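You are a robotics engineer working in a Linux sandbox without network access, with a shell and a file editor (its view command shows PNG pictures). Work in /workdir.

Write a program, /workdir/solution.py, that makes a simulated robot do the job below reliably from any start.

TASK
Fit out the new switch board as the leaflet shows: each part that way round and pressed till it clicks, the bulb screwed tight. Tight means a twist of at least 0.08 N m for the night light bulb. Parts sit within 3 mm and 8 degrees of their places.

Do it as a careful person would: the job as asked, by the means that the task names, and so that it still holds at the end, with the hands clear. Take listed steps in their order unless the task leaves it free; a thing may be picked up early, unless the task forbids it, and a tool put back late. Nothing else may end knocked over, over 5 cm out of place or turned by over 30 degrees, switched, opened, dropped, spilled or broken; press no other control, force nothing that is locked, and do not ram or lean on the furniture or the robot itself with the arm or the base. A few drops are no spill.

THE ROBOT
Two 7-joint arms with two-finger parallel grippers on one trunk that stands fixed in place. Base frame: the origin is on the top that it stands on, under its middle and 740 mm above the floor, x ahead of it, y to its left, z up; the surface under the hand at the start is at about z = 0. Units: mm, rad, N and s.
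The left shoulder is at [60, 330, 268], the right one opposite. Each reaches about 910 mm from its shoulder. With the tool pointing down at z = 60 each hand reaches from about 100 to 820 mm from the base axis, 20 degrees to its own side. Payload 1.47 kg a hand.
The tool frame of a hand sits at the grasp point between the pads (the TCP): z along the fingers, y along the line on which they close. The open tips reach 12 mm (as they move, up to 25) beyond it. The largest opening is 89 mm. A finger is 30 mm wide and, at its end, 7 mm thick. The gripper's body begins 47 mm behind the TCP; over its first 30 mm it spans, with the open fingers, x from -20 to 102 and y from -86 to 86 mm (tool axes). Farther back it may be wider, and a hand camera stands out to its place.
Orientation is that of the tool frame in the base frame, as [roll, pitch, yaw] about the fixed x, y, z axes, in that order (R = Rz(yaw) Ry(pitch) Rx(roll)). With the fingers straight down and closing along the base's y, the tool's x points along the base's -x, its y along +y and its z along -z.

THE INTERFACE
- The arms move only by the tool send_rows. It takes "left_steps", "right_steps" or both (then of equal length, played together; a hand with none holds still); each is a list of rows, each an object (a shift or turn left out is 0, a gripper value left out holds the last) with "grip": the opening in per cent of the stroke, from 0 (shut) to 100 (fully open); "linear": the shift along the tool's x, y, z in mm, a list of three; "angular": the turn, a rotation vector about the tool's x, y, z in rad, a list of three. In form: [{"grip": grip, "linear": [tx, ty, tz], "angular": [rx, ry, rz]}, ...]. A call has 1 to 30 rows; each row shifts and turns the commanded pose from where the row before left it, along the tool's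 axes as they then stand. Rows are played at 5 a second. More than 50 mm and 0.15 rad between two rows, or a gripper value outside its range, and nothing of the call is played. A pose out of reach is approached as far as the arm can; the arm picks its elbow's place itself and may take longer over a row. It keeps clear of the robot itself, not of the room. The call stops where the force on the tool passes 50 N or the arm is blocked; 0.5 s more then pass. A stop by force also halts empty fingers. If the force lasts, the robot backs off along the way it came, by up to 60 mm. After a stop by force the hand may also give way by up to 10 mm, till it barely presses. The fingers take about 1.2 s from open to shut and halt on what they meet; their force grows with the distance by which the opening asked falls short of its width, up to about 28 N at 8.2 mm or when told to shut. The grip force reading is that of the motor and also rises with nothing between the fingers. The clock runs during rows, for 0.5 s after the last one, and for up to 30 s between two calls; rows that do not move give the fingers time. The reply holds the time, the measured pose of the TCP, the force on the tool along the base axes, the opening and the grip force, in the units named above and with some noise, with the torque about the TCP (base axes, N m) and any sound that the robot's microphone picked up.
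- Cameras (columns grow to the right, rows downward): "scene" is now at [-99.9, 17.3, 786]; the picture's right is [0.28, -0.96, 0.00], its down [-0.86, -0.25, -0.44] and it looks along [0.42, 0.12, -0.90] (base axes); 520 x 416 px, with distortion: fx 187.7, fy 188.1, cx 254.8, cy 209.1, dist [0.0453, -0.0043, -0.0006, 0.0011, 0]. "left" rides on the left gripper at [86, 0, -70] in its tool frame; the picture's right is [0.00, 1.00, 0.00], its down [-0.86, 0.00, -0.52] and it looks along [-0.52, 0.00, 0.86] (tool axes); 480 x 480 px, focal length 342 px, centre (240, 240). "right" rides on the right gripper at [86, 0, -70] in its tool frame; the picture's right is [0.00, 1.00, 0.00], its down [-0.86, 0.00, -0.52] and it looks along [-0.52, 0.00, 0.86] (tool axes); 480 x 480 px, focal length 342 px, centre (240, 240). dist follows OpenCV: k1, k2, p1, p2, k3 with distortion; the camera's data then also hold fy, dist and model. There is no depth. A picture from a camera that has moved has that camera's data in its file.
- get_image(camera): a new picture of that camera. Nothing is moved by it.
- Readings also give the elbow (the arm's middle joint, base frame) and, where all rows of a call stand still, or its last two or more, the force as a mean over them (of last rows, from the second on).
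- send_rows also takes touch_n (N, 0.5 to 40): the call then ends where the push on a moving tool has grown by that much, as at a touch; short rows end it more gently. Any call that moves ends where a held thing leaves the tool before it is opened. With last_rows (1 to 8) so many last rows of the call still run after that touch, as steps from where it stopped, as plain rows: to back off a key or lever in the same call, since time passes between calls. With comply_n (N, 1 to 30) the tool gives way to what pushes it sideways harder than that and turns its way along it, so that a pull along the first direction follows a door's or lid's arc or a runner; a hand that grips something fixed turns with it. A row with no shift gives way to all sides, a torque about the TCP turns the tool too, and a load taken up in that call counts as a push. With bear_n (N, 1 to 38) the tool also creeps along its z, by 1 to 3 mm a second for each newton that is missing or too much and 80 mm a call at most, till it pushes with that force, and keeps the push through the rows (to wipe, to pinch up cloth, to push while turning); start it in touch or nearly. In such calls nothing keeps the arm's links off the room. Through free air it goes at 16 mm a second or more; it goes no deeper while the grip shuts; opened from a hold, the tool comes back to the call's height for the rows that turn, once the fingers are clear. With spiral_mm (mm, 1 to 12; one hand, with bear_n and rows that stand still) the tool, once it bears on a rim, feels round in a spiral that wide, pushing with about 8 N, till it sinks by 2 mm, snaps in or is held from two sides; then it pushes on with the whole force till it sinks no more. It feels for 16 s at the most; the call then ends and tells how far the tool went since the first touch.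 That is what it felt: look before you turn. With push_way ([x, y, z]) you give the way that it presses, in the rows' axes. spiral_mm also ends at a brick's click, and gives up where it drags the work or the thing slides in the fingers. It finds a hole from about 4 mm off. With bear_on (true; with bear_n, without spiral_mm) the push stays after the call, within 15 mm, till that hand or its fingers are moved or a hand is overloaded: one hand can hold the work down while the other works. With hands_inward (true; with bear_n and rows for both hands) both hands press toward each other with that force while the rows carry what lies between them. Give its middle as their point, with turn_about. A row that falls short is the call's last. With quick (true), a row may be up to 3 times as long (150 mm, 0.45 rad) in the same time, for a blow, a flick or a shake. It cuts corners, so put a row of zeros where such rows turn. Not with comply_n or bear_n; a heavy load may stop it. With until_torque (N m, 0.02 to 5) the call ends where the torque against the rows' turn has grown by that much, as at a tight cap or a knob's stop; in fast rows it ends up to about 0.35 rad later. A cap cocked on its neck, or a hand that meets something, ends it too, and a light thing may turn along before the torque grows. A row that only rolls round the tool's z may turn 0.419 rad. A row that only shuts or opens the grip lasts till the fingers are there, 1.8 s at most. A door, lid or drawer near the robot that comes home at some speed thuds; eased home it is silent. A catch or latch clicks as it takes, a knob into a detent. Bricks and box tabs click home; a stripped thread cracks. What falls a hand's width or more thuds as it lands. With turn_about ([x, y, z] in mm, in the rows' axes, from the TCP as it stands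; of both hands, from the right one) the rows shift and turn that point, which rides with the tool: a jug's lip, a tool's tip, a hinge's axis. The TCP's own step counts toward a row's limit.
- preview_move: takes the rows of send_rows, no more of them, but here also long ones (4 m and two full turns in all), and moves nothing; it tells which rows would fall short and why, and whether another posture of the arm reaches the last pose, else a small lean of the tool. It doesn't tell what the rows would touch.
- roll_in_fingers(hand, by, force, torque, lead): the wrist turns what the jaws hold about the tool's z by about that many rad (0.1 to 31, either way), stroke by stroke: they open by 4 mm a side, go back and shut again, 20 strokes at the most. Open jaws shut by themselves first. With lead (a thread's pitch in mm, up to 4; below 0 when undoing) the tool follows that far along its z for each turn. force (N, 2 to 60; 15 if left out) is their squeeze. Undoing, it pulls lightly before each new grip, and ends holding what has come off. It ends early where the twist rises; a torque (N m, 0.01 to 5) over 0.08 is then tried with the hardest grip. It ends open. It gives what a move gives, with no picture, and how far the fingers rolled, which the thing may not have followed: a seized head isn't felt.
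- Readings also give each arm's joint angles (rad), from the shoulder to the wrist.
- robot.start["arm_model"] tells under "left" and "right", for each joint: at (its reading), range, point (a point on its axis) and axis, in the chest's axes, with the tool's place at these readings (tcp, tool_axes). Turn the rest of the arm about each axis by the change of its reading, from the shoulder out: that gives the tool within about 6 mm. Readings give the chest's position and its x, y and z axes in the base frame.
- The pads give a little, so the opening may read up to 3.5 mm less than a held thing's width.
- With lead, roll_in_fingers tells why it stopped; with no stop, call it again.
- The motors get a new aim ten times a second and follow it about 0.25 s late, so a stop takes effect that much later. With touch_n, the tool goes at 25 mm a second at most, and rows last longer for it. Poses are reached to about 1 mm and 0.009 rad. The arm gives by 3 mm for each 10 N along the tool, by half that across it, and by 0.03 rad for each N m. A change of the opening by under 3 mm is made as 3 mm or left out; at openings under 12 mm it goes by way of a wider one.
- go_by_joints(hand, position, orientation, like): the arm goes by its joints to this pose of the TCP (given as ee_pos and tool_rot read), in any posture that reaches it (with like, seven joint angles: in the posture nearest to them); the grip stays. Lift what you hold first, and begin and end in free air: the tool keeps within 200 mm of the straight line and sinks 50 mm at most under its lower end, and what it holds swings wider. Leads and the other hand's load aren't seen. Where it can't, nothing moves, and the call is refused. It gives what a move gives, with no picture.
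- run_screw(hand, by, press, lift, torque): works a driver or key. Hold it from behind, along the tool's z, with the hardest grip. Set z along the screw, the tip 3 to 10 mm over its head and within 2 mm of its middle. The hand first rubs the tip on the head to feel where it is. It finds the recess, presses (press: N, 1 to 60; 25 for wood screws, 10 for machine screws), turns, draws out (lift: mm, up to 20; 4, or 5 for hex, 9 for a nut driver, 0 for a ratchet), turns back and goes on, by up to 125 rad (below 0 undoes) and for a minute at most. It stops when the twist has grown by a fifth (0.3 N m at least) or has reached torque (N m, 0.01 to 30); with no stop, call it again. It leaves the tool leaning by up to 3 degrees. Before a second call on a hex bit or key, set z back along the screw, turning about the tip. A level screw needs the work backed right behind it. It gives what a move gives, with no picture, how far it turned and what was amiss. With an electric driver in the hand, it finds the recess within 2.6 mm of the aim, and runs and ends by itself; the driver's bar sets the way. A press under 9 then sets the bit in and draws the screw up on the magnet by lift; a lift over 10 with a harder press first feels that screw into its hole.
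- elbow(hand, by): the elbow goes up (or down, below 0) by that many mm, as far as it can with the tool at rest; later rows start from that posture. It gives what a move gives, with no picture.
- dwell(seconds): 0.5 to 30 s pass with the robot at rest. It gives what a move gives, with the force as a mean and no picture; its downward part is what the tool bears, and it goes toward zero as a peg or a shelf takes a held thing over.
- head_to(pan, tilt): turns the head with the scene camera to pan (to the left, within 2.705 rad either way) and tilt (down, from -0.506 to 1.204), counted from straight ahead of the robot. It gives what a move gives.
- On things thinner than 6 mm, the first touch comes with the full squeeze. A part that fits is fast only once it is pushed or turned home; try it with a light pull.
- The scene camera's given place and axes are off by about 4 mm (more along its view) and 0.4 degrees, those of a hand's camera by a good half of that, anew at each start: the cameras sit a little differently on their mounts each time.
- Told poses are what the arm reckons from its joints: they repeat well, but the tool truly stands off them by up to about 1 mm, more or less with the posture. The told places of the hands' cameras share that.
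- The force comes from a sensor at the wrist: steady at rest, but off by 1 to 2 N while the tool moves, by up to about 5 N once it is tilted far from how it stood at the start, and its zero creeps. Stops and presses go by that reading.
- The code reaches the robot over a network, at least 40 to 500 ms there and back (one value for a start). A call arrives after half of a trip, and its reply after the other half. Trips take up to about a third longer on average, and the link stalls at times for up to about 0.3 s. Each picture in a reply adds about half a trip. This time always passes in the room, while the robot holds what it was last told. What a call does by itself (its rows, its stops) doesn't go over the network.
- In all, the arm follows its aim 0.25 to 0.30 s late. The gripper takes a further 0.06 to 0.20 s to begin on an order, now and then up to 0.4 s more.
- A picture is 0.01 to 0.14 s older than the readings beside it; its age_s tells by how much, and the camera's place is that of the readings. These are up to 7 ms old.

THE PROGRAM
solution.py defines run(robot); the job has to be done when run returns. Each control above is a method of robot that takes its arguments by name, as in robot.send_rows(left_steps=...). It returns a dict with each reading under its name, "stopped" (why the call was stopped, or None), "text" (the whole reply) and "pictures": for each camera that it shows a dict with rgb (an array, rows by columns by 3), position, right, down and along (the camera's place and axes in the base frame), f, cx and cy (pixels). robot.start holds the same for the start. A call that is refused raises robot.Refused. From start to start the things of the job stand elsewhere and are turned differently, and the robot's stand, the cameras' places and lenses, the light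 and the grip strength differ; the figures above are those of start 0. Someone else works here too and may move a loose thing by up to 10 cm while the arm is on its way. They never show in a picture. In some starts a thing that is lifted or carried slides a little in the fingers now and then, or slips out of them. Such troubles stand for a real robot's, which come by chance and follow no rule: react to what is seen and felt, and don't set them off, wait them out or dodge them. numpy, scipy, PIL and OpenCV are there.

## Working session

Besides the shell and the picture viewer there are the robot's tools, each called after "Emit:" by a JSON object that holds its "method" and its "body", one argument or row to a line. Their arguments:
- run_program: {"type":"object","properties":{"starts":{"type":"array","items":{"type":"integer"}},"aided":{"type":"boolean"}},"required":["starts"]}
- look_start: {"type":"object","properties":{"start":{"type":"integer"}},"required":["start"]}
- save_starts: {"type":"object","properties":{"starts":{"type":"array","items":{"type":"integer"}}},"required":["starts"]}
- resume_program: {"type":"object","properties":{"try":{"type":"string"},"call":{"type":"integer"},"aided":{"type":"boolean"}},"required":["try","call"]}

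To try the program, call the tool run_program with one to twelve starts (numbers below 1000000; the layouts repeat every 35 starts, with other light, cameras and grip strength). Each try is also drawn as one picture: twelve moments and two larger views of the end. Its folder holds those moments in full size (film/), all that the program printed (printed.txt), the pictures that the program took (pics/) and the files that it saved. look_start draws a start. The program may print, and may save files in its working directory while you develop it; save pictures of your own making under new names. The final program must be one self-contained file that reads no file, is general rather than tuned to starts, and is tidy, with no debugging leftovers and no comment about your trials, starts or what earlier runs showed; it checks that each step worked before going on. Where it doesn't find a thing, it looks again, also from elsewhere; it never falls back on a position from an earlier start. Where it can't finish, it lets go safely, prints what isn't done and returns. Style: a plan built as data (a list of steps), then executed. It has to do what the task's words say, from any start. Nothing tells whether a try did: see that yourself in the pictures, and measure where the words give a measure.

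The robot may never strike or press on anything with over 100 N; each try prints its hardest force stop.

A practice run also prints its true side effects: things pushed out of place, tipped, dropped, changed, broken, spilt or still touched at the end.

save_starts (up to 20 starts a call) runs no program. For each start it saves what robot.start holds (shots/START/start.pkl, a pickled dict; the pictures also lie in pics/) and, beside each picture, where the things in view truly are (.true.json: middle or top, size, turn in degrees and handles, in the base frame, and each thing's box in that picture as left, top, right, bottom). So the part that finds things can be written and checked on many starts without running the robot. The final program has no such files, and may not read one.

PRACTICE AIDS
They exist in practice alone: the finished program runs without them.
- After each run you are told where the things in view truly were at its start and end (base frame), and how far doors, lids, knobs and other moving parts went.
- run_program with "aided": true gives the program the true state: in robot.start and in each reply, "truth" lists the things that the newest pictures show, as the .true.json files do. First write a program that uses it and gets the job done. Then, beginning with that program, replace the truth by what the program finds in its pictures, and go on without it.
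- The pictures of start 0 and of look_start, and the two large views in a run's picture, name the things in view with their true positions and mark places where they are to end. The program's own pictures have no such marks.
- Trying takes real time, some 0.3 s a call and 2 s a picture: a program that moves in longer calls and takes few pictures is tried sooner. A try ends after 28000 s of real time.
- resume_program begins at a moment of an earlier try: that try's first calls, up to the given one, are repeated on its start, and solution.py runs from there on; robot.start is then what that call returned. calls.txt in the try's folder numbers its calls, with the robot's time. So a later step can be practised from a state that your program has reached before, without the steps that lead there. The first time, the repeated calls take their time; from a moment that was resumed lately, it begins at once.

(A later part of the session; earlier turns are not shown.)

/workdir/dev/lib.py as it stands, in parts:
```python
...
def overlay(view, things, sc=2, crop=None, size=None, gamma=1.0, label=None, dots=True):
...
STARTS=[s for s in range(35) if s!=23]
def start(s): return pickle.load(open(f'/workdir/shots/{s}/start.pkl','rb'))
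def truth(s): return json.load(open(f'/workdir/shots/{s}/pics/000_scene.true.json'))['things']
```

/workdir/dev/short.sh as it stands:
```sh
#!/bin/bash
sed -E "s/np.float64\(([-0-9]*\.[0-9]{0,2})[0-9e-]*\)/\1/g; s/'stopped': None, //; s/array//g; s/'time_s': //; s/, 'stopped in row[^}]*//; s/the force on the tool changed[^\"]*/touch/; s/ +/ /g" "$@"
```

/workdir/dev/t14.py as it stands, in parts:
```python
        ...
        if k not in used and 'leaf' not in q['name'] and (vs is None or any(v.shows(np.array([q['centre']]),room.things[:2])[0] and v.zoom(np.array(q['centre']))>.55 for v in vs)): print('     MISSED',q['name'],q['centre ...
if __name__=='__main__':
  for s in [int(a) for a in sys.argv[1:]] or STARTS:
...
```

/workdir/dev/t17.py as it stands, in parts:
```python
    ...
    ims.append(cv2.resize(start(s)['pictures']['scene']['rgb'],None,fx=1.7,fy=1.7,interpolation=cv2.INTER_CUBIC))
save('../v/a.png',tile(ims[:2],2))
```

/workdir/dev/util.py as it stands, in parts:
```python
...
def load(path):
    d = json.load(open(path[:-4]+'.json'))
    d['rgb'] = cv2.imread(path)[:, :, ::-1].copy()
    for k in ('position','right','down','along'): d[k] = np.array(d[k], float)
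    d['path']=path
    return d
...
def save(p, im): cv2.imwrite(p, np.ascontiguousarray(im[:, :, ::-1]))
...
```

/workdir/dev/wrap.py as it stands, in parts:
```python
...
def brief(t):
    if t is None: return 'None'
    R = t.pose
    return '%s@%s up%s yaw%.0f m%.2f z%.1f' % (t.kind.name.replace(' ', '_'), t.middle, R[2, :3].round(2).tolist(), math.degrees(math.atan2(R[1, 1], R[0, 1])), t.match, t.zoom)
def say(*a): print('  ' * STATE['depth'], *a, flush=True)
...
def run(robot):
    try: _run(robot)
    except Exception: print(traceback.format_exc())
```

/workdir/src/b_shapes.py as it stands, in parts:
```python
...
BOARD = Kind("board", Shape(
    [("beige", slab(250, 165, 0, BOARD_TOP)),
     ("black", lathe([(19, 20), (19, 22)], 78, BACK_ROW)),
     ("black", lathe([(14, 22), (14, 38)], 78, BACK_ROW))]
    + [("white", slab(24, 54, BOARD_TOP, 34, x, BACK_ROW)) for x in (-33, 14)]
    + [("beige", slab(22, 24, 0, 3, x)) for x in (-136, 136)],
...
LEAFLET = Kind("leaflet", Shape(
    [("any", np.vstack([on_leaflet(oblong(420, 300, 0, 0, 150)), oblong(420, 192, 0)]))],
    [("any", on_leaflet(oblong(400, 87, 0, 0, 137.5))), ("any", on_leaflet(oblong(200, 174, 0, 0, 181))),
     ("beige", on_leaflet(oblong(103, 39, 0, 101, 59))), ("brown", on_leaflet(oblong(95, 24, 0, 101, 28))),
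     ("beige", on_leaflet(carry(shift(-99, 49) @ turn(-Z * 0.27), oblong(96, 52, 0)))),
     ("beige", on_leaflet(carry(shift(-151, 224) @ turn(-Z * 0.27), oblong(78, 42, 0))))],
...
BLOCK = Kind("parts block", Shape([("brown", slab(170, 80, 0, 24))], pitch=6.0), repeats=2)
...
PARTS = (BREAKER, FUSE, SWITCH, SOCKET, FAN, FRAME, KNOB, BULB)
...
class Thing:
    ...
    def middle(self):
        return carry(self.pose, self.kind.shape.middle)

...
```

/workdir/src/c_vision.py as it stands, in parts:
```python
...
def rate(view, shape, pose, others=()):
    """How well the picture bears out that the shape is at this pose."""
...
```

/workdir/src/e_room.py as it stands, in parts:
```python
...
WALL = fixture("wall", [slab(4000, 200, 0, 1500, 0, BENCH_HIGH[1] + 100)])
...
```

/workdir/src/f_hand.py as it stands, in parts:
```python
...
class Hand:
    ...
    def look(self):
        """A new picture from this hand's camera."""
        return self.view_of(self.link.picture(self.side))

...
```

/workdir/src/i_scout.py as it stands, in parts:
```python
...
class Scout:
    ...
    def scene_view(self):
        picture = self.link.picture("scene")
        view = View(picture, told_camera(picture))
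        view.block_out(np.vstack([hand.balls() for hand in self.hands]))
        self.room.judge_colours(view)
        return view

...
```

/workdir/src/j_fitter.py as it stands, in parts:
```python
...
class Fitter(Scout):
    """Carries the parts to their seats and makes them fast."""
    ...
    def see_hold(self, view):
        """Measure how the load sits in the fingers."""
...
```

```bash
cd /workdir; head -190 runs/012_start0/printed.txt | cut -c1-170
```

```text
===== find the board and the leaflet
 #1 pic1 scene cpu0
 #2 pic2 left cpu0
 #3 pic3 right cpu0
 #4 t2 l send 1  [334.3 509.7 369.8] F [-0.1  0.1 -0.1] w 88.7   
 #5 t3 r send 3  [388.6  43.1 369.7] F [ 0.1 -0.1 -0.1] w 88.7   
 #6 pic4 left cpu0
 #7 pic5 right cpu0
 >find_board
 <find_board board@[372.7 194.   19. ] up[0.0, 0.0, 1.0] yaw-45 m0.69 z0.8 
 #8 t13 r go_b   [ 320.2 -290.6  380.2] F [ 0.   0.2 -0.1] w 88.7   cpu7
 >look_at [401.1 165.8  20. ] 470.00
   #9 t16 l go_b   [479.2 243.5 377.4] F [0.1 0.2 0. ] w 88.7   
   #10 pic6 left cpu0
 >find_board
 <find_board board@[372.5 194.4  19. ] up[0.0, 0.0, 1.0] yaw-45 m0.79 z0.7 
 #11 pic7 scene cpu1
 >find_leaflet
 <find_leaflet leaflet@[ 520.1 -114.5  131.9] up[0.0, 0.0, 1.0] yaw-40 m0.29 z0.6 
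 >notice
 <notice  board [-0.  0.  0.] [0. 0. 0.]deg
     + parts_block@[685.3 228.   12. ] up[0.0, 0.0, 1.0] yaw111 m0.72 z0.3
     + socket_module@[315.3 397.1  15. ] up[0.0, 0.0, 1.0] yaw139 m0.75 z0.7
     + fan_speed_module@[206.   67.6  20.5] up[0.0, 0.0, 1.0] yaw49 m0.70 z0.6
     + face_frame@[  75.7 -108.     7.5] up[0.0, 0.0, 1.0] yaw128 m0.55 z0.4
     + fan_speed_knob@[275.5  22.8   8.5] up[0.0, 0.0, 1.0] yaw-117 m0.91 z0.6
     + circuit_breaker@[404.2 500.9  17. ] up[1.0, 0.0, 0.0] yaw-78 m0.83 z0.2
===== find the parts
 >sweep [372.5 194.4  19. ]
   >look_at [379.5 201.5  15. ] 440.00
     #12 t36 l go_b   [379.1 102.9 345. ] F [-0.3  0.3 -0.1] w 88.7   cpu16
     #13 pic8 left cpu0
   >notice
   <notice  board [ 1.2 -0.6  0. ] [ 0.  0. -0.]deg
       - parts_block@[685.3 228.   12. ] up[0.0, 0.0, 1.0] yaw111 m0.72 z0.3
       - fan_speed_module@[206.   67.6  20.5] up[0.0, 0.0, 1.0] yaw49 m0.70 z0.6
       - fan_speed_knob@[275.5  22.8   8.5] up[0.0, 0.0, 1.0] yaw-117 m0.91 z0.6
       - circuit_breaker@[404.2 500.9  17. ] up[1.0, 0.0, 0.0] yaw-78 m0.83 z0.2
       + parts_block@[684.6 225.7  12. ] up[0.0, 0.0, 1.0] yaw110 m0.72 z0.4
       + fan_speed_module@[203.9  65.9  20.5] up[0.0, 0.0, 1.0] yaw50 m0.69 z0.8
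       + circuit_breaker@[402.5 499.2  17. ] up[1.0, 0.0, 0.0] yaw-76 m0.86 z0.5
       + fan_speed_knob@[273.2  21.2   8.5] up[0.0, 0.0, 1.0] yaw-113 m0.70 z0.8
       + night_light_bulb@[572.6 455.8  12.3] up[1.0, 0.0, -0.03] yaw-132 m0.68 z0.4
       + switch_module@[430.8 587.2  12. ] up[1.0, 0.0, 0.0] yaw-2 m0.72 z0.5
       + switch_module@[301.9 105.8  47. ] up[1.0, 0.0, 0.0] yaw135 m0.59 z0.9
   >look_at [238.6 -53.4  15. ] 440.00
     #14 t46 l go_b   [140.4 -53.4 344.4] F [ 0.4 -0.1  0.1] w 88.7   cpu8
     #15 pic9 left cpu0
   >notice
   <notice  board [-1.  -0.7  0. ] [0. 0. 0.]deg
       - face_frame@[  75.7 -108.     7.5] up[0.0, 0.0, 1.0] yaw128 m0.55 z0.4
       - switch_module@[301.9 105.8  47. ] up[1.0, 0.0, 0.0] yaw135 m0.59 z0.9
       + face_frame@[  57.  -120.5    7.5] up[0.0, 0.0, 1.0] yaw-52 m0.84 z0.6
   >look_at [718.9 202.1  15. ] 440.00
     #16 t53 l go_b   [649.2 271.4 344.7] F [-0.3  0.3  0.3] w 88.7   
     #17 pic10 left cpu0
   >notice
   <notice  board [0. 0. 0.] [0. 0. 0.]deg
       - parts_block@[684.6 225.7  12. ] up[0.0, 0.0, 1.0] yaw110 m0.72 z0.4
       + parts_block@[684.3 227.1  12. ] up[0.0, 0.0, 1.0] yaw110 m0.77 z0.8
       + switch_module@[772.9 399.2  12. ] up[1.0, 0.0, 0.0] yaw91 m0.72 z0.8
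       + fuse_carrier@[793.7 230.6  10. ] up[1.0, 0.0, 0.0] yaw-82 m0.78 z0.7
   >look_at [492.  541.1  15. ] 440.00
     #18 t57 l go_b   [393.8 541.2 344.9] F [ 0.5 -0.1  0.1] w 88.7   cpu2
     #19 pic11 left cpu0
   >notice
   <notice  board [0. 0. 0.] [0. 0. 0.]deg
       - socket_module@[315.3 397.1  15. ] up[0.0, 0.0, 1.0] yaw139 m0.75 z0.7
       - circuit_breaker@[402.5 499.2  17. ] up[1.0, 0.0, 0.0] yaw-76 m0.86 z0.5
       - night_light_bulb@[572.6 455.8  12.3] up[1.0, 0.0, -0.03] yaw-132 m0.68 z0.4
       - switch_module@[430.8 587.2  12. ] up[1.0, 0.0, 0.0] yaw-2 m0.72 z0.5
       + socket_module@[313.5 397.4  15. ] up[0.0, 0.0, 1.0] yaw139 m0.76 z0.8
       + circuit_breaker@[402.2 501.1  17. ] up[1.0, 0.0, 0.0] yaw-77 m0.89 z0.8
       + switch_module@[430.5 590.2  12. ] up[1.0, 0.0, 0.0] yaw-2 m0.74 z0.8
       + fuse_carrier@[599.3 411.7  10. ] up[1.0, 0.0, 0.0] yaw67 m0.66 z0.7
       + night_light_bulb@[570.3 461.2  12.3] up[1.0, 0.0, -0.03] yaw-100 m0.74 z0.7
===== fit the circuit breaker
 >inspect circuit_breaker@[402.2 501.1  17. ] up[1.0, 0.0, 0.0] yaw-77 m0.89 z0.8
   >look_at [402.2 501.1  17. ] 185.00
     #20 t62 l go_b   [411.  500.8 114.6] F [ 0.2 -0.2 -0.1] w 88.7   cpu4
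     #21 pic12 left cpu0
   refit circuit breaker e0.75 c0.98 s1.00
   >notice
   <notice  board [0. 0. 0.] [0. 0. 0.]deg
       - switch_module@[430.5 590.2  12. ] up[1.0, 0.0, 0.0] yaw-2 m0.74 z0.8
       - fuse_carrier@[599.3 411.7  10. ] up[1.0, 0.0, 0.0] yaw67 m0.66 z0.7
       - night_light_bulb@[570.3 461.2  12.3] up[1.0, 0.0, -0.03] yaw-100 m0.74 z0.7
       + fuse_carrier@[596.8 407.9  10. ] up[1.0, 0.0, 0.0] yaw65 m0.63 z1.0
       + switch_module@[430.9 588.7  12. ] up[1.0, 0.0, 0.0] yaw-3 m0.68 z1.5
       + night_light_bulb@[569.7 460.9  12.3] up[1.0, 0.0, -0.03] yaw-101 m0.81 z1.1
       + circuit_breaker@[402.7 500.2  17. ] up[1.0, 0.0, 0.0] yaw-76 m0.83 z1.8
 <inspect circuit_breaker@[402.7 500.2  17. ] up[1.0, 0.0, 0.0] yaw-76 m0.83 z1.8 
 >plan_move circuit_breaker@[402.7 500.2  17. ] up[1.0, 0.0, 0.0] yaw-76 m0.83 z1.8
 <plan_move Move left cost5.7 w56 open70/70 lean38/52 
 >pick circuit_breaker@[402.7 500.2  17. ] up[1.0, 0.0, 0.0] yaw-76 m0.83 z1.8 Move left cost5.7 w56 open70/70 lean38/52
   #22 t70 l go_b   [418.7 504.1  93.1] F [-1.6  0.7  0.4] w 88.7   cpu4
   >confirm circuit_breaker@[402.7 500.2  17. ] up[1.0, 0.0, 0.0] yaw-76 m0.83 z1.8
     #23 pic13 left cpu0
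     refit circuit breaker e0.64 c0.67 s1.00
   <confirm  circuit_breaker@[403.2 499.9  15.9] up[1.0, 0.0, 0.0] yaw-77 m0.83 z1.8
   #24 t72 l send 1 {'grip': 79} [418.6 504.1  92.9] F [-1.7  0.7  0.3] w 70.1   
   #25 t73 l send 1  [419.  503.1  81.3] F [-1.7  0.5  0.3] w 70.1   
   #26 t75 l send 2 {'touch_n': 6.0} [419.3 503.5  29.6] F [-1.8  0.9  0.2] w 70.1   
   #27 t77 l send 1 {'grip': 0} [419.5 503.5  29.9] F [-1.6  0.7  0.5] w 56.1   
   #28 t78 l send 1 {'touch_n': 15} [419.2 503.5  44.5] F [-2.   0.7 -0.1] w 56.1   
   #29 t80 l send 2  [418.6 503.6  91.8] F [-1.5  0.8 -0.5] w 56.1   
 #30 t84 l go_b   [450.1 220.4 111.9] F [ 1.  -1.3 -1.8] w 56.1   
 #31 pic14 left cpu0
 >see_hold
 <see_hold  [-2.7 -0.8 -8.8] [-0.1 -0.2  0.1]deg
 >see_seat
   refit board e0.85 c0.31 s0.24
 <see_seat  [0.4 1.6 0.4] [ 0.  0. -0.]deg
 >line_up 18.00 2.00
   #32 t86 l send 2 {'touch_n': 6.0} [449.7 217.5  76.9] F [ 1.2 -1.5 -2.2] w 56.1   
 #33 pic15 left cpu0
 >see_hold
 <see_hold  [ 0.4  0.  -0. ] [-0.1 -0.2 -0.1]deg
 >see_seat
   refit board e0.80 c0.20 s0.24
 <see_seat  [ 0.2 -0.2  0.4] [0. 0. 0.]deg
 >line_up 12.50 0.62
   #34 t87 l send 1 {'touch_n': 6.0} [449.7 217.1  72.2] F [ 0.9 -1.1 -1.9] w 56.1   
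 #35 t89 l send 6 {'bear_n': 8, 'comply_n': 3} [450.2 217.3  53.3] F [ 1.2 -0.1  4.2] w 56.1   
 #36 t91 l send 6 {'bear_n': 8, 'comply_n': 3} [450.5 217.   53.1] F [-1.   0.8  9.2] w 56.1   
 >height_over
 <height_over -6.46 
 >height_over
 <height_over -6.46 
 #37 t93 l send 6 {'bear_n': 16, 'comply_n': 3} [450.4 217.   52.8] F [-0.7  0.7 13.9] w 56.1   
 #38 t95 l send 6 {'bear_n': 24, 'comply_n': 3} [451.  217.8  51.8] F [-0.6  0.8 22. ] w 56.1 HEARD snap  
 #39 t96 l send 1 {'grip': 79} [451.  217.9  51.7] F [ 1.1 -1.4 -1.1] w 70.1   
 #40 t97 l send 3  [448.  219.8 103.6] F [ 1.2 -1.  -1.5] w 70.1   
===== fit the left fuse carrier
 >inspect fuse_carrier@[793.7 230.6  10. ] up[1.0, 0.0, 0.0] yaw-82 m0.78 z0.7
   >look_at [793.7 230.6  10. ] 185.00
     #41 t100 l go_b   [768.9 205.7 101.7] F [ 0.3 -0.9 -0.5] w 70.1   
     #42 t101 l send 1 {'grip': 100} [769.  205.8 102.1] F [ 0.8 -0.1 -0.4] w 88.7   
     #43 pic16 left cpu0
   refit fuse carrier e0.78 c0.92 s1.00
   >notice
   <notice  board [0. 0. 0.] [0. 0. 0.]deg
       - parts_block@[684.3 227.1  12. ] up[0.0, 0.0, 1.0] yaw110 m0.77 z0.8
       + parts_block@[685.2 226.1  12. ] up[0.0, 0.0, 1.0] yaw110 m0.51 z1.1
       + fuse_carrier@[795.4 229.1  10. ] up[1.0, 0.0, 0.0] yaw-83 m0.83 z1.8
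 <inspect fuse_carrier@[795.4 229.1  10. ] up[1.0, 0.0, 0.0] yaw-83 m0.83 z1.8 
 >plan_move fuse_carrier@[795.4 229.1  10. ] up[1.0, 0.0, 0.0] yaw-83 m0.83 z1.8
 >set_aside fuse_carrier@[795.4 229.1  10. ] up[1.0, 0.0, 0.0] yaw-83 m0.83 z1.8
   >plan_move fuse_carrier@[795.4 229.1  10. ] up[1.0, 0.0, 0.0] yaw-83 m0.83 z1.8
   <plan_move Move left cost3.4 w48 open62/62 lean15/15 
   >pick fuse_carrier@[795.4 229.1  10. ] up[1.0, 0.0, 0.0] yaw-83 m0.83 z1.8 Move left cost3.4 w48 open62/62 lean15/15
     #44 t120 l go_b   [795.4 228.9  93.5] F [ 0.2  0.  -0.3] w 88.7   cpu17
     >confirm fuse_carrier@[795.4 229.1  10. ] up[1.0, 0.0, 0.0] yaw-83 m0.83 z1.8
       #45 pic17 left cpu0
       refit fuse carrier e0.76 c0.76 s1.00
     <confirm  fuse_carrier@[795.4 228.7   7.8] up[1.0, 0.0, 0.0] yaw-83 m0.83 z1.8
     #46 t122 l send 1 {'grip': 70} [795.4 229.1  93.5] F [ 0.5  0.1 -0.4] w 62.0   
     #47 t123 l send 1  [795.3 228.5  81.3] F [ 0.1  0.1 -0.3] w 62.0   
     #48 t126 l send 2 {'touch_n': 6.0} [795.8 229.2  29.4] F [ 0.6 -0.3  0. ] w 62.0   
     #49 t127 l send 1 {'grip': 0} [796.  228.7  29.6] F [ 0.4 -0.4 -0.2] w 48.0   
     #50 t129 l send 1 {'touch_n': 15} [795.6 228.8  44.6] F [ 0.1 -0.3 -0.5] w 48.0   
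     #51 t130 l send 2  [795.3 228.7  91.4] F [ 0.1 -0.5 -0.9] w 48.0   
   >put_down
     #52 t133 l go_b   [612.5 559.1  93.1] F [-0.9  0.2  0.1] w 48.0   
     #53 t134 l go_b   [575.6 625.5  93.7] F [-0.5  0.8 -0.2] w 48.0   
     #54 t137 l send 3 {'touch_n': 4} [576.1 625.5  34.2] F [-0.8  0.5  0.7] w 48.0  STOP stopped in row 3 (left hand): the force on the tool changed by as much 
     #55 t138 l send 1 {'grip': 70} [576.  625.5  34.2] F [-0.8  0.2  0.3] w 62.0   
     #56 t140 l send 3  [575.3 625.4  96.1] F [-0.6  0.  -0.1] w 62.0   
 <set_aside True 
 >inspect fuse_carrier@[596.8 407.9  10. ] up[1.0, 0.0, 0.0] yaw65 m0.63 z1.0
   >look_at [596.8 407.9  10. ] 185.00
     #57 t143 l go_b   [590.9 401.7 108.2] F [-0.1 -0.1  0. ] w 62.0   
     #58 t144 l send 1 {'grip': 100} [590.8 401.8 108.1] F [-0.2 -0.2  0. ] w 88.7   
     #59 pic18 left cpu0
   refit fuse carrier e0.63 c0.87 s1.00
   >notice
   <notice  board [-1.4  0.8  0. ] [0.  0.  0.1]deg
       - night_light_bulb@[569.7 460.9  12.3] up[1.0, 0.0, -0.03] yaw-101 m0.81 z1.1
       + fuse_carrier@[602.5 410.4  10. ] up[1.0, 0.0, 0.0] yaw66 m0.71 z1.8
       + night_light_bulb@[574.  460.1  12.3] up[1.0, 0.0, -0.03] yaw-101 m0.83 z1.8
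 <inspect fuse_carrier@[602.5 410.4  10. ] up[1.0, 0.0, 0.0] yaw66 m0.71 z1.8 
 >plan_move fuse_carrier@[602.5 410.4  10. ] up[1.0, 0.0, 0.0] yaw66 m0.71 z1.8
 <plan_move Move left cost7.9 w48 open52/62 lean38/52 
 >pick fuse_carrier@[602.5 410.4  10. ] up[1.0, 0.0, 0.0] yaw66 m0.71 z1.8 Move left cost7.9 w48 open52/62 lean38/52
   #60 t150 l go_b   [588.8 416.6  96.8] F [ 0.6  0.1 -1.2] w 88.7   cpu3
   >confirm fuse_carrier@[602.5 410.4  10. ] up[1.0, 0.0, 0.0] yaw66 m0.71 z1.8
     #61 pic19 left cpu0
     refit fuse carrier e0.82 c0.59 s1.00
   <confirm  fuse_carrier@[602.2 410.    8.5] up[1.0, 0.0, 0.0] yaw67 m0.71 z1.8
   #62 t151 l send 1 {'grip': 59} [589.  416.2  96.7] F [ 0.6  0.  -0.9] w 52.7   
```

```bash
cd /workdir; sed -n 190,330p runs/012_start0/printed.txt | cut -c1-150; grep -n "^fit the\|^backing" runs/012_start0/printed.txt; ls runs/012_start0/pics | head -8
```

```text
   #62 t151 l send 1 {'grip': 59} [589.  416.2  96.7] F [ 0.6  0.  -0.9] w 52.7   
   #63 t152 l send 1  [588.6 416.2  85.9] F [ 0.3  0.1 -1. ] w 52.7   
   #64 t155 l send 2 {'touch_n': 6.0} [588.6 415.5  33.3] F [ 0.2  0.  -0.8] w 52.7   
   #65 t157 l send 1 {'grip': 0} [588.1 415.9  33.3] F [-0.3  0.  -0.7] w 48.0   
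   #66 t158 l send 1 {'touch_n': 15} [587.9 416.   48.6] F [ 0.2 -0.4 -1.2] w 48.0   
   #67 t159 l send 2  [588.4 416.2  95.6] F [ 0.5  0.1 -1.3] w 48.0   
 REFUSED go_by_joints go_by_joints was refused: it found no way there; nothing moved
 #68 t161 l go_b   [535.7 330.9  88.3] F [ 0.6 -0.2 -1.4] w 48.0   
 #69 t162 l go_b   [457.6 287.6 107.7] F [ 0.7 -0.7 -0.8] w 48.0   
 REFUSED go_by_joints go_by_joints was refused: it found no way there; nothing moved
 #70 t164 l go_b   [455.7 234.  120. ] F [ 1.2 -0.8 -1. ] w 48.0   
 #71 t165 l go_b   [404.  172.9 118.2] F [ 1.  -0.9 -1.7] w 48.0   
 #72 pic20 left cpu0
 >see_hold
 <see_hold  [ 1.2 -0.8 -0.6] [ 0.1  0.7 -0.1]deg
 >see_seat
   refit board e0.84 c0.37 s0.39
 <see_seat  [ 1.  -0.9 -0.3] [ 0.   0.  -0.1]deg
 >line_up 20.00 2.00
   #73 t168 l send 2 {'touch_n': 6.0} [405.9 174.1  77.8] F [ 1.2 -1.1 -1.3] w 48.0   
 #74 pic21 left cpu0
 >see_hold
 <see_hold  [-0.  -0.  -0.3] [-0.   0.1 -0. ]deg
 >see_seat
   refit board e0.80 c0.38 s0.38
 <see_seat  [-0.1  0.3  0.2] [ 0.   0.  -0.1]deg
 >line_up 14.50 0.62
   #75 t169 l send 1 {'touch_n': 6.0} [406.7 174.4  72.6] F [ 1.1 -1.  -1.4] w 48.0   
   #76 t170 l send 1 {'touch_n': 6.0} [406.4 174.1  73.4] F [ 0.6 -1.  -1.7] w 48.0   
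 #77 t172 l send 6 {'bear_n': 8, 'comply_n': 3} [407.  173.1  63.6] F [ 0.4 -1.1  3.9] w 48.0   
 #78 t174 l send 6 {'bear_n': 8, 'comply_n': 3} [406.8 173.2  62.5] F [ 0.  -1.6  8.5] w 48.0   
 >height_over
 <height_over 4.50 
 >height_over
 <height_over 4.50 
 #79 t176 l send 6 {'bear_n': 16, 'comply_n': 3} [406.7 173.   59.1] F [-0.8 -1.4 10.9] w 48.0   
 #80 t177 l send 6 {'bear_n': 24, 'comply_n': 3} [406.4 172.8  58.8] F [-0.4 -0.8 23.2] w 48.0   
 #81 t179 l send 6 {'bear_n': 30, 'comply_n': 3} [406.3 172.7  58.6] F [-1.9 -0.5 30.6] w 48.0   
 #82 t181 l send 1 {'grip': 70} [405.9 172.5  58.7] F [ 0.6 -1.4 -1.5] w 62.0   
 #83 t182 l send 3  [407.1 174.9 108.3] F [ 1.3 -1.  -1.1] w 62.0   
 >press fuse_carrier@[422.4 190.9  41.6] up[0.0, 0.0, 1.0] yaw-45 m0.71 z1.8
   #84 t185 l go_b   [419.1 188.6 138.6] F [-0.3  0.5  0. ] w 62.0   
   #85 t186 l go_b   [422.9 191.1 145. ] F [-0.1 -0.3 -0.2] w 62.0   
   #86 t188 l send 1 {'grip': 100} [422.4 191.2 145. ] F [-0.2 -0.1 -0.3] w 88.7   
   #87 pic22 left cpu0
   >see_seat
     refit board e0.84 c0.32 s0.83
   <see_seat  [ 1.1  0.  -0.3] [0.  0.  0.1]deg
   #88 t190 l send 1 {'grip': 0} [422.5 191.2 144.9] F [-0.1 -0.2 -0.1] w 0.0   
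   #89 t191 l send 2  [421.8 190.  102.1] F [-0.1 -0.1  0.1] w 0.0   
   #90 t193 l send 1 {'touch_n': 6.0} [422.4 190.3  84. ] F [-0.1  0.7  2.4] w 0.0   
   #91 t194 l send 6 {'bear_n': 15, 'comply_n': 3} [423.  190.   82.3] F [-1.1  1.9 12.3] w 0.0 HEARD snap  
   #92 t196 l send 3  [420.8 190.8 138.1] F [-0.2  0.2 -0.2] w 0.0   
 <press -0.47 
===== fit the right fuse carrier
 >inspect fuse_carrier@[576.6 625.5  12.4] up[1.0, -0.0, -0.0] yaw90 m0.83 z1.8
   >look_at [576.6 625.5  12.4] 185.00
     #93 t198 l go_b   [571.  630.6 110.3] F [-0.1  0.1 -0.1] w 0.0   
     #94 t201 l send 1 {'grip': 100} [570.9 631.6 110.1] F [-0.2  0.3 -0.1] w 88.7   
     #95 pic23 left cpu0
   refit fuse carrier e0.62 c0.55 s1.00
   >notice
   <notice  board [0. 0. 0.] [0. 0. 0.]deg
       + fuse_carrier@[575.3 625.6  10. ] up[1.0, 0.0, 0.0] yaw90 m0.68 z1.8
   >look_at [575.3 625.6  10. ] 185.00
     #96 t207 l go_b   [575.2 616.8 108.3] F [-0.3  0.   0. ] w 88.7   cpu2
     #97 pic24 left cpu0
   refit fuse carrier e0.70 c0.76 s1.00
   >notice
   <notice  board [0. 0. 0.] [0. 0. 0.]deg
       + fuse_carrier@[575.2 626.7  10. ] up[1.0, 0.0, 0.0] yaw90 m0.72 z1.8
 <inspect fuse_carrier@[575.2 625.8  10. ] up[1.0, 0.0, 0.0] yaw90 m0.67 z1.8 
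 >plan_move fuse_carrier@[575.2 625.8  10. ] up[1.0, 0.0, 0.0] yaw90 m0.67 z1.8
 <plan_move Move left cost6.2 w48 open62/62 lean30/60 
 >pick fuse_carrier@[575.2 625.8  10. ] up[1.0, 0.0, 0.0] yaw90 m0.67 z1.8 Move left cost6.2 w48 open62/62 lean30/60
   #98 t216 l go_b   [556.  625.4  93.4] F [ 0.7 -0.5 -0.8] w 88.7   cpu7
   >confirm fuse_carrier@[575.2 625.8  10. ] up[1.0, 0.0, 0.0] yaw90 m0.67 z1.8
     #99 pic25 left cpu0
     refit fuse carrier e0.85 c0.70 s1.00
   <confirm  fuse_carrier@[574.9 626.    8.4] up[1.0, 0.0, 0.0] yaw90 m0.67 z1.8
   #100 t217 l send 1 {'grip': 70} [556.4 625.4  93.7] F [ 0.9 -0.5 -0.8] w 62.0   
   #101 t218 l send 1  [556.6 626.3  82. ] F [ 0.5 -0.1 -0.7] w 62.0   
   #102 t221 l send 2 {'touch_n': 6.0} [556.4 626.2  29.9] F [ 0.7 -0.2 -0.4] w 62.0   
   #103 t223 l send 1 {'grip': 0} [556.4 626.2  30.1] F [ 0.8 -0.1 -0.5] w 48.0   
   #104 t224 l send 1 {'touch_n': 15} [556.6 626.1  45.2] F [ 1.  -0.1 -0.9] w 48.0   
   #105 t225 l send 2  [555.1 625.8  91.8] F [ 0.6 -0.1 -1.1] w 48.0   
 #106 t229 l go_b   [314.8 278.6 107.3] F [-0.4  0.  -0.2] w 48.0   
 #107 t231 l go_b   [283.  196.1 121.5] F [ 1.2 -0.9 -1.8] w 48.0   
 #108 t232 l go_b   [373.7 141.5 121.6] F [ 0.7 -1.4 -2. ] w 48.0   
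 #109 pic26 left cpu0
 >see_hold
 <see_hold  [-5.   0.1 -5.3] [-0.  13.6 -0.1]deg
 >see_seat
   refit board e0.88 c0.60 s0.49
 <see_seat  [-0.9 -0.3  0.2] [ 0.  0. -0.]deg
 >line_up 20.00 2.00
   #110 t234 l send 2 {'touch_n': 6.0} [375.3 144.8  91.2] F [ 0.5 -1.2 -1.7] w 48.0   
 #111 pic27 left cpu0
 >see_hold
 <see_hold  [-0.4 -0.1 -0.1] [ 0. -0. -0.]deg
 >see_seat
   refit board e0.79 c0.53 s0.53
 <see_seat  [0.1 0.1 0.2] [0. 0. 0.]deg
 >line_up 14.50 0.62
   #112 t235 l send 1 {'touch_n': 6.0} [375.7 143.6  86.2] F [ 0.8 -1.1 -1.4] w 48.0   
   #113 t236 l send 1 {'touch_n': 6.0} [375.6 143.8  86.3] F [ 0.8 -1.1 -1.3] w 48.0   
 #114 t238 l send 6 {'bear_n': 8, 'comply_n': 3} [374.7 143.2  76.4] F [-0.5  0.6  9.9] w 48.0   
 #115 t240 l send 6 {'bear_n': 8, 'comply_n': 3} [374.7 143.2  76.4] F [-0.1  0.9  9.8] w 48.0   
 >height_over
 <height_over 5.36 
 >height_over
 <height_over 5.36 
 #116 t242 l send 6 {'bear_n': 16, 'comply_n': 3} [374.7 143.1  76.4] F [-0.2  1.1 15.8] w 48.0   
 #117 t243 l send 6 {'bear_n': 24, 'comply_n': 3} [374.6 142.8  76.2] F [ 0.9  0.4 23.8] w 48.0   
 #118 t245 l send 6 {'bear_n': 30, 'comply_n': 3} [374.6 142.6  75.7] F [-0.4  1.5 30.6] w 48.0   
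 #119 t247 l send 1 {'grip': 70} [374.4 142.7  75.6] F [ 0.8 -1.1 -0.9] w 62.0   
 #120 t249 l send 3  [373.5 146.3 129. ] F [ 0.7 -0.7 -1.3] w 62.0   
 >press fuse_carrier@[388.9 157.6  41.7] up[0.0, 0.0, 1.0] yaw-45 m0.67 z1.8
   #121 t252 l go_b   [388.8 157.6 145.3] F [-0.1 -0.2  0.2] w 62.0   
   #122 t254 l send 1 {'grip': 100} [389.  157.8 145. ] F [0.  0.3 0.3] w 88.7   
   #123 pic28 left cpu0
   >see_seat
     refit board e0.83 c0.18 s0.78
   <see_seat  [ 0.7  0.3 -0.4] [ 0.  0. -0.]deg
   #124 t256 l send 1 {'grip': 0} [389.  157.8 145. ] F [-0.2  0.1  0.4] w 0.0   
   #125 t257 l send 2  [388.8 157.1 102.7] F [-0.3  0.   0. ] w 0.0   
   #126 t258 l send 1 {'touch_n': 6.0} [388.6 157.3  82.4] F [-0.3  0.  -0.4] w 0.0   
   #127 t260 l send 6 {'bear_n': 15, 'comply_n': 3} [387.8 156.6  60.5] F [-1.5 -0.1  2.3] w 0.0   
   #128 t262 l send 6 {'bear_n': 24, 'comply_n': 3} [387.7 156.4  60.4] F [-1.8  0.6 22.6] w 0.0   
   #129 t264 l send 6 {'bear_n': 32, 'comply_n': 3} [387.8 156.4  60.4] F [-3.3  1.9 34.3] w 0.0   
   #130 t266 l send 6 {'bear_n': 38.0, 'comply_n': 3} [387.8 156.4  60.4] F [-3.4  1.7 38.4] w 0.0   
   #131 t268 l send 6 {'bear_n': 38.0, 'comply_n': 3} [387.8 156.4  60.4] F [-2.   0.7 39.7] w 0.0   
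   #132 t269 l send 3  [379.8 161.1 104.4] F [-0.2  0.2 -0.2] w 0.0   
 <press -22.40 
fit the right fuse carrier: the fuse carrier did not click home
 >back_off
   #133 t270 l send 3  [379.4 160.5 166.9] F [0.1 0.1 0.6] w 0.0   
 >inspect fuse_carrier@[388.6 156.9  41.3] up[0.0, 0.0, 1.0] yaw-45 m0.67 z1.8
   >look_at [388.6 156.9  41.3] 185.00
     #134 t274 l go_b   [397.1 156.6 139.8] F [-0.2  0.4  0.4] w 0.0   
     #135 t276 l send 1 {'grip': 100} [397.  156.6 139.4] F [0.  0.4 0.1] w 88.7   
324:fit the right fuse carrier: the fuse carrier did not click home
671:fit the right fuse carrier: the fuse carrier is nowhere to be seen
752:fit the right fuse carrier: no camera can be brought over the place
848:fit the right fuse carrier: no camera can be brought over the place
1061:fit the right fuse carrier: no camera can be brought over the place
1124:fit the right fuse carrier: no camera can be brought over the place
1190:fit the right fuse carrier: no camera can be brought over the place
000_left.json
000_left.png
000_right.json
000_right.png
000_scene.json
000_scene.png
001_scene.json
001_scene.png
```

```bash
cd /workdir; cat dev/mont.py; P=runs/012_start0/pics; python3 dev/mont.py v/a.png 3 1.2 0 $P/013_left.png $P/014_left.png $P/020_left.png $P/025_left.png $P/026_left.png $P/028_left.png; python3 - <<'EOF'
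import pickle
L=pickle.load(open('/workdir/runs/012_start0/log.pkl','rb'))
for e in L:
    if e['pic'] in (14,15,20,21,25,26,27,28): print(e['pic'],[(t['name'],t['centre'],t['yaw'],t['tilt']) for t in e['truth'] if 'fuse' in t['name'] or 'break' in t['name']])
EOF
```

```text
import sys, glob
from PIL import Image, ImageDraw
# usage: mont.py out cols scale rot files...
out, cols, scale, rot = sys.argv[1], int(sys.argv[2]), float(sys.argv[3]), int(sys.argv[4])
fs = sys.argv[5:]
ims = [Image.open(f).convert('RGB') for f in fs]
ims = [im.rotate(rot).resize((int(im.width*scale), int(im.height*scale)), Image.LANCZOS) for im in ims]
w = max(i.width for i in ims); h = max(i.height for i in ims)
W = Image.new('RGB', (w*min(cols,len(ims)), h*((len(ims)+cols-1)//cols)))
for i, im in enumerate(ims):
    ImageDraw.Draw(im).text((3,3), fs[i].split('/')[-1][:-4], fill=(255,255,0))
    W.paste(im, (w*(i%cols), h*(i//cols)))
W.save(out)
14 [('small circuit breaker', [461.0, 231.0, 93.0], -135.0, 1), ('fuse carrier', [796.0, 228.0, 10.0], 7.0, 90), ('fuse carrier', [603.0, 409.0, 10.0], 157.0, 90)]
15 [('small circuit breaker', [461.0, 228.0, 58.0], -135.0, 2), ('fuse carrier', [796.0, 228.0, 10.0], 7.0, 90), ('fuse carrier', [603.0, 409.0, 10.0], 157.0, 90)]
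20 [('small circuit breaker', [462.0, 228.0, 34.0], -135.0, 0), ('fuse carrier', [576.0, 625.0, 10.0], 180.0, 90), ('fuse carrier', [421.0, 189.0, 102.0], -135.0, 0)]
21 [('small circuit breaker', [462.0, 228.0, 34.0], -135.0, 0), ('fuse carrier', [576.0, 625.0, 10.0], 180.0, 90), ('fuse carrier', [423.0, 190.0, 61.0], -135.0, 1)]
25 [('small circuit breaker', [462.0, 228.0, 34.0], -135.0, 0), ('fuse carrier', [576.0, 625.0, 10.0], 180.0, 90), ('fuse carrier', [423.0, 189.0, 41.0], -135.0, 0)]
26 [('small circuit breaker', [462.0, 228.0, 34.0], -135.0, 0), ('fuse carrier', [388.0, 155.0, 102.0], -135.0, 0), ('fuse carrier', [423.0, 189.0, 41.0], -135.0, 0)]
27 [('small circuit breaker', [462.0, 228.0, 34.0], -135.0, 0), ('fuse carrier', [386.0, 155.0, 68.0], -135.0, 14), ('fuse carrier', [423.0, 189.0, 41.0], -135.0, 0)]
28 [('small circuit breaker', [462.0, 228.0, 34.0], -135.0, 0), ('fuse carrier', [402.0, 171.0, 44.0], 45.0, 134), ('fuse carrier', [423.0, 189.0, 41.0], -135.0, 0)]Traceback (most recent call last):
  File "/workdir/dev/mont.py", line 6, in <module>
    ims = [Image.open(f).convert('RGB') for f in fs]
           ~~~~~~~~~~^^^
    fp = builtins.open(filename, "rb")
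FileNotFoundError: [Errno 2] No such file or directory: 'runs/012_start0/pics/013_left.png'
```

View /workdir/v/a.png

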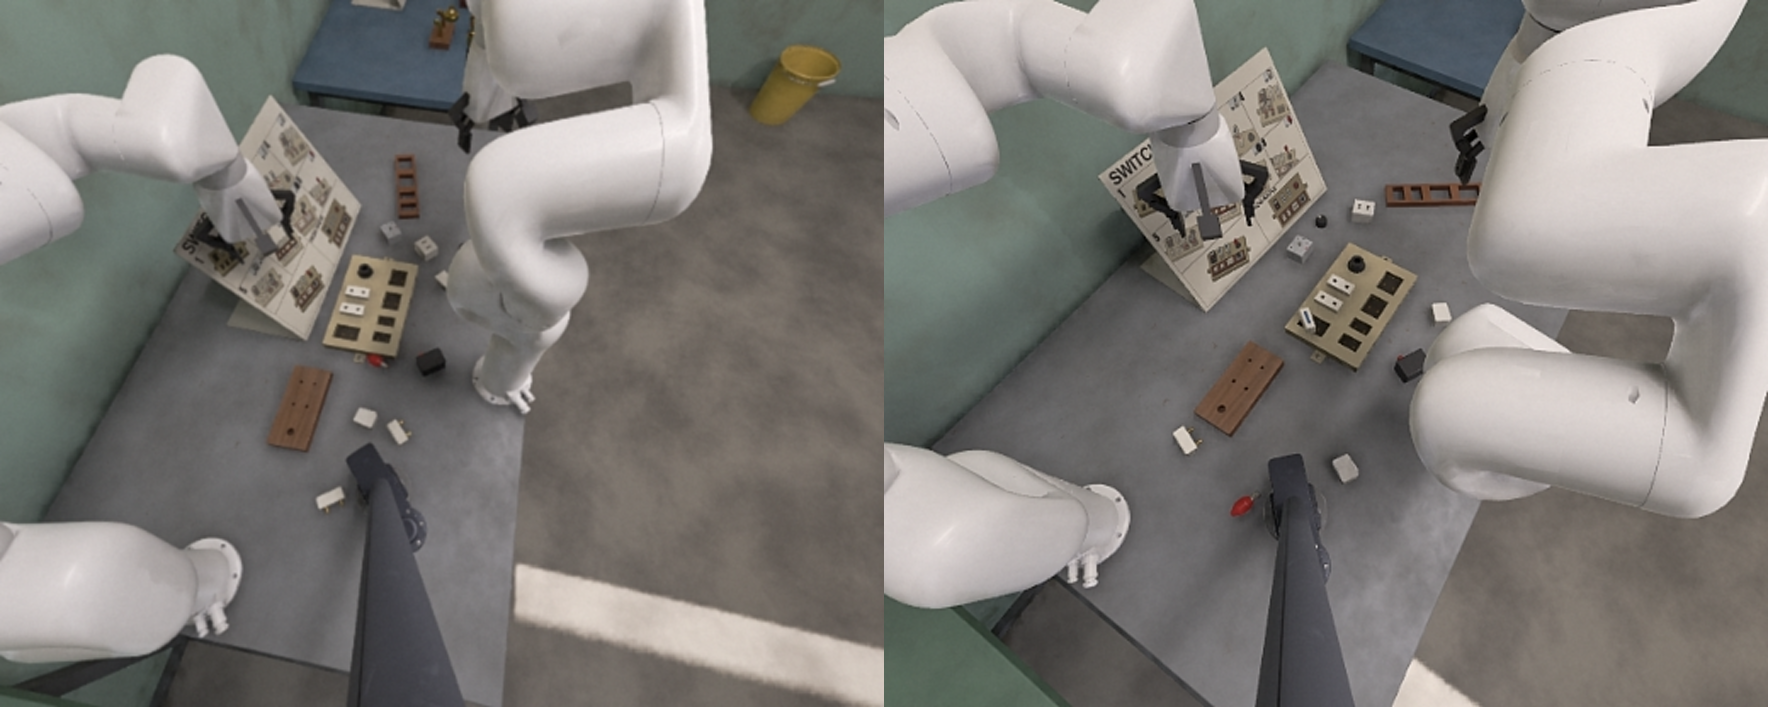

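```bash
cd /workdir; ls runs/012_start0/pics | grep png | head -40 | tr '\n' ' '; ls runs/012_start0/pics | wc -l; du -sh runs/012_start0; head -5 runs/012_start0/calls.txt | cut -c1-200; df -h /workdir | tail -1
```

```text
000_left.png 000_right.png 000_scene.png 001_scene.png 002_left.png 003_right.png 006_left.png 007_right.png 011_left.png 012_scene.png 015_left.png 018_left.png 021_left.png 023_left.png 026_left.png 029_left.png 039_left.png 041_left.png 054_left.png 057_left.png 073_left.png 076_left.png 090_left.png 093_left.png 108_left.png 117_left.png 119_left.png 122_left.png 133_left.png 135_left.png 148_left.png 163_left.png 165_left.png 168_left.png 173_left.png 176_left.png 180_left.png 182_left.png 186_left.png 191_left.png 306
47M	runs/012_start0
1 0.1 s get_image
2 0.3 s get_image
3 0.6 s get_image
4 1.6 s send_rows
5 2.8 s send_rows
/dev/vda        252G  1.7G   80G   3% /
```

```bash
cd /workdir/dev; sed -n 8,16p ../runs/012_start0/calls.txt; cat > rp.py <<'EOF'
from lib import *
from PIL import Image
KINDS={k.name:k for k in PARTS+(BOARD,BLOCK,LEAFLET)}
class Fake:
    class Refused(Exception): pass
    def __init__(self,st): self.start=st
class Run:
    def __init__(self,n):
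        self.dir=glob.glob(f'/workdir/runs/{int(n):03d}_*')[0]; self.s=int(self.dir.split('start')[1].split('_')[0])
        self.log=pickle.load(open(self.dir+'/log.pkl','rb'))
        self.files=sorted([f for f in glob.glob(self.dir+'/pics/*.png') if '/000_' not in f],key=lambda f:int(os.path.basename(f).split('_')[0]))
        self.st=pickle.load(open(self.dir+'/start.pkl','rb')) if os.path.exists(self.dir+'/start.pkl') else start(self.s%35)
    def state(self,k):
        e=self.log[k-1]; f=Fitter(Fake(self.st)); f.link.reading=e['reading']; room=f.room; room.unknown=e['unknown']
        room.things=[Thing(KINDS[n],p,z,m,s) for n,p,z,m,s in e['things']]
        if room.things: room.board=room.things[0]; room.fixtures.append(Thing(WALL.kind,room.board.pose))
        for h in f.hands:
            d=e['hands'][h.side]; h.mounts=list(d['mounts']); h.bench_colour=d['bench']; h.hold=d['hold']; h.parking=d['parking']; h.load=None if d['load'] is None else room.things[d['load']]; h.aim=h.pose
        f.hand=next((h for h in f.hands if h.side==e['camera']),f.hand)
        pic=dict(e['picture'],rgb=np.array(Image.open(self.files[k-1]).convert('RGB')))
        f.link.picture=lambda c:pic
        f.truth=e['truth']
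        return f,(f.scene_view() if e['camera']=='scene' else f.hand.look())
def brief(t):
    if t is None: return 'None'
    R = t.pose
    return '%s@%s up%s yaw%.0f m%.2f z%.1f' % (t.kind.name.replace(' ', '_'), t.middle.round(1), R[2, :3].round(2).tolist(), math.degrees(math.atan2(R[1, 1], R[0, 1])), t.match, t.zoom)
if __name__=='__main__':
    # rp.py run[:pic,pic..] ... [-o overlay]
    ims=[]
    for a in sys.argv[1:]:
        if a[0]=='-': continue
        n,ks=a.split(':'); r=Run(n)
        for k in map(int,ks.split(',')):
            f,v=r.state(k); ims.append(overlay(v,f.room.things if '-o' in sys.argv else [],1.25,label=f'{n}:{k}'))
    cols=3 if len(ims)>4 else 2
    while len(ims)%cols: ims.append(ims[0]*0)
    ims=[cv2.resize(i,(600,600)) for i in ims]
    Image.fromarray(np.vstack([np.hstack(ims[i:i+cols]) for i in range(0,len(ims),cols)])).save('/workdir/v/a.png')
EOF
python3 rp.py 12:13,14,20,26,27,28
```

```text
8 13.2 s go_by_joints
9 16.0 s go_by_joints
10 16.1 s get_image
11 16.9 s get_image
12 36.1 s go_by_joints
13 36.2 s get_image
14 45.8 s go_by_joints
15 45.8 s get_image
16 52.6 s go_by_joints
```

View /workdir/v/a.png

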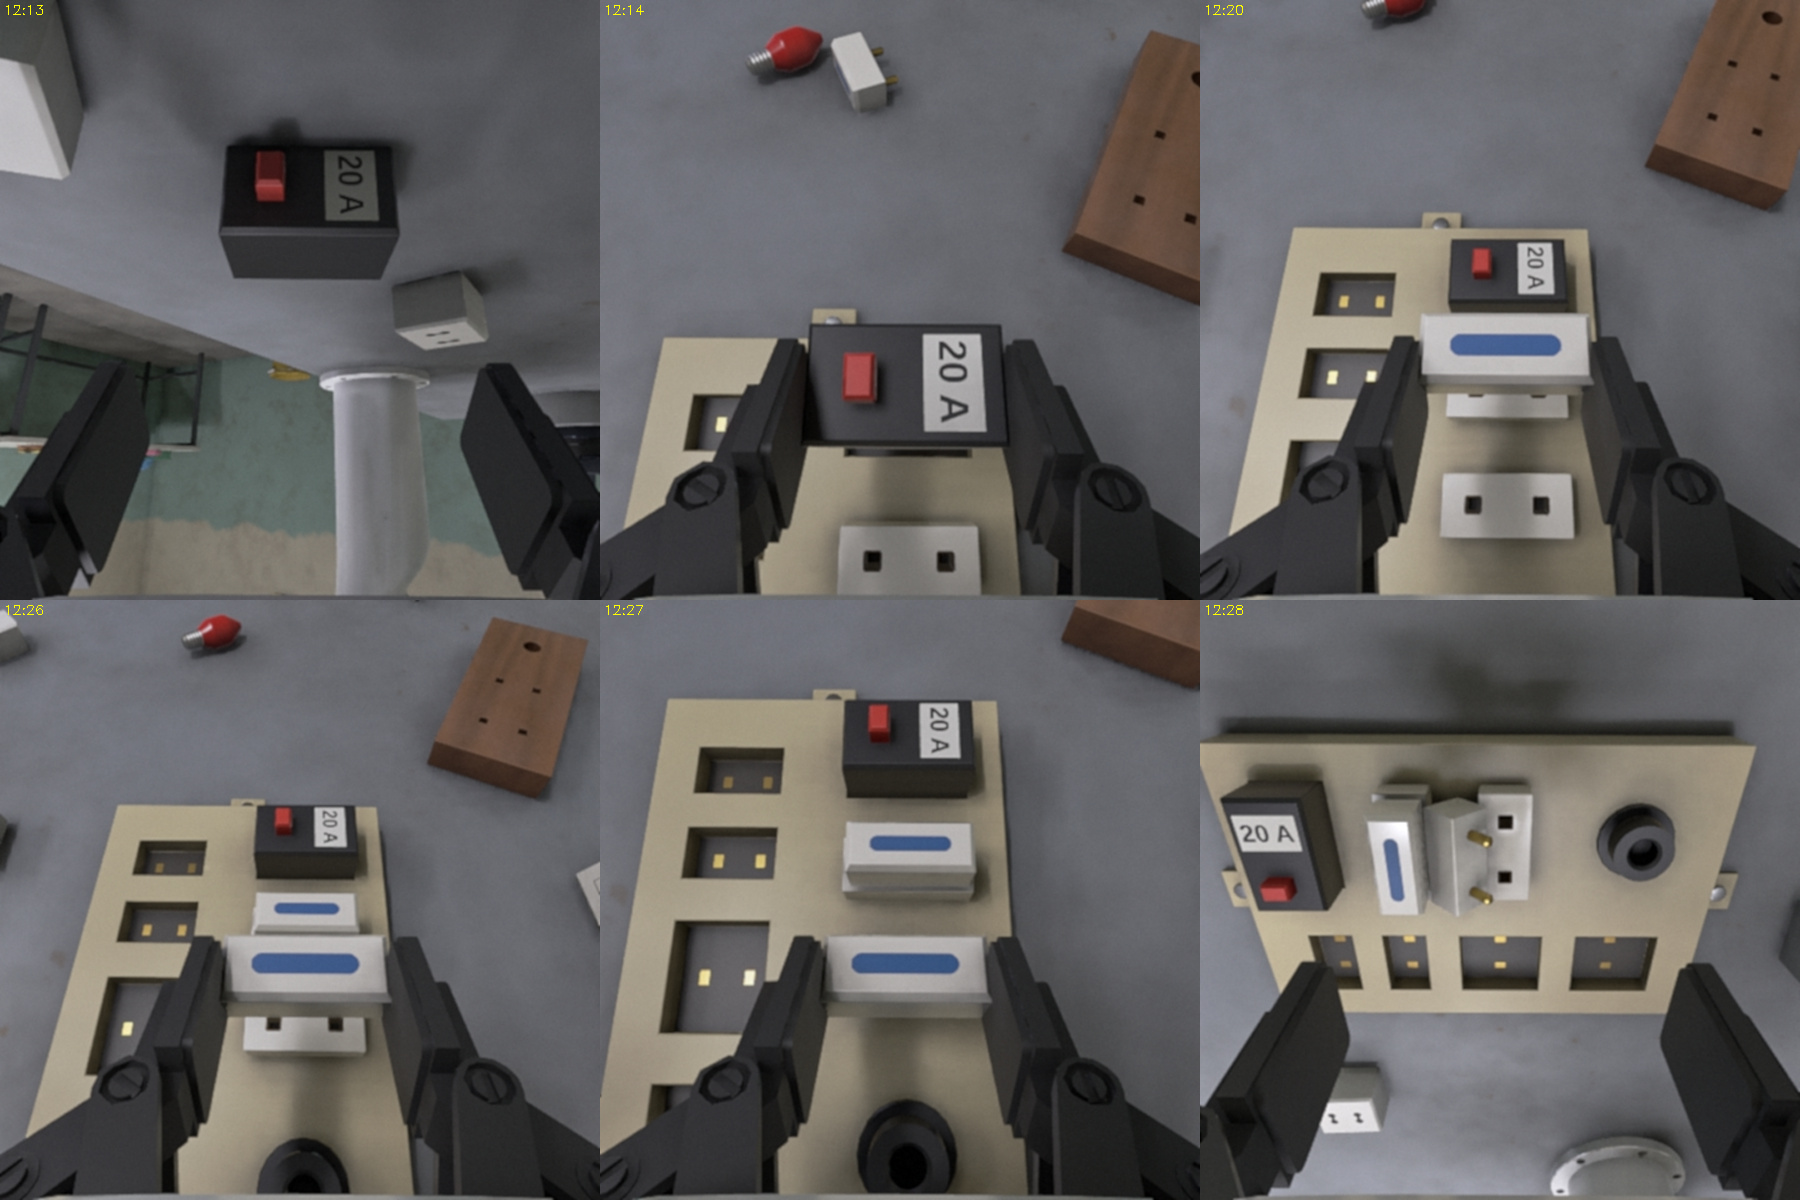

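```bash
cd /workdir/dev; cat > t18.py <<'EOF'
from rp import *
r=Run(12); ims=[]
for k in (14,20,26):
    f,v=r.state(k); th=f.hand.load; c=th.middle
    ims.append(overlay(v,[th],3,c,600,gamma=.6,label=str(rate(v,th.kind.shape,th.pose))[7:].replace('np.float64','')[:60]))
for k in (14,20,26):
    f,v=r.state(k); th=f.hand.load; c=th.middle; f.see_hold(v)
    ims.append(overlay(v,[th],3,c,600,gamma=.6,label=str(rate(v,th.kind.shape,th.pose))[7:].replace('np.float64','')[:60]))
Image.fromarray(np.vstack([np.hstack(ims[:3]),np.hstack(ims[3:])])).save('../v/a.png')
EOF
python3 t18.py
```

```text
(no output)
```

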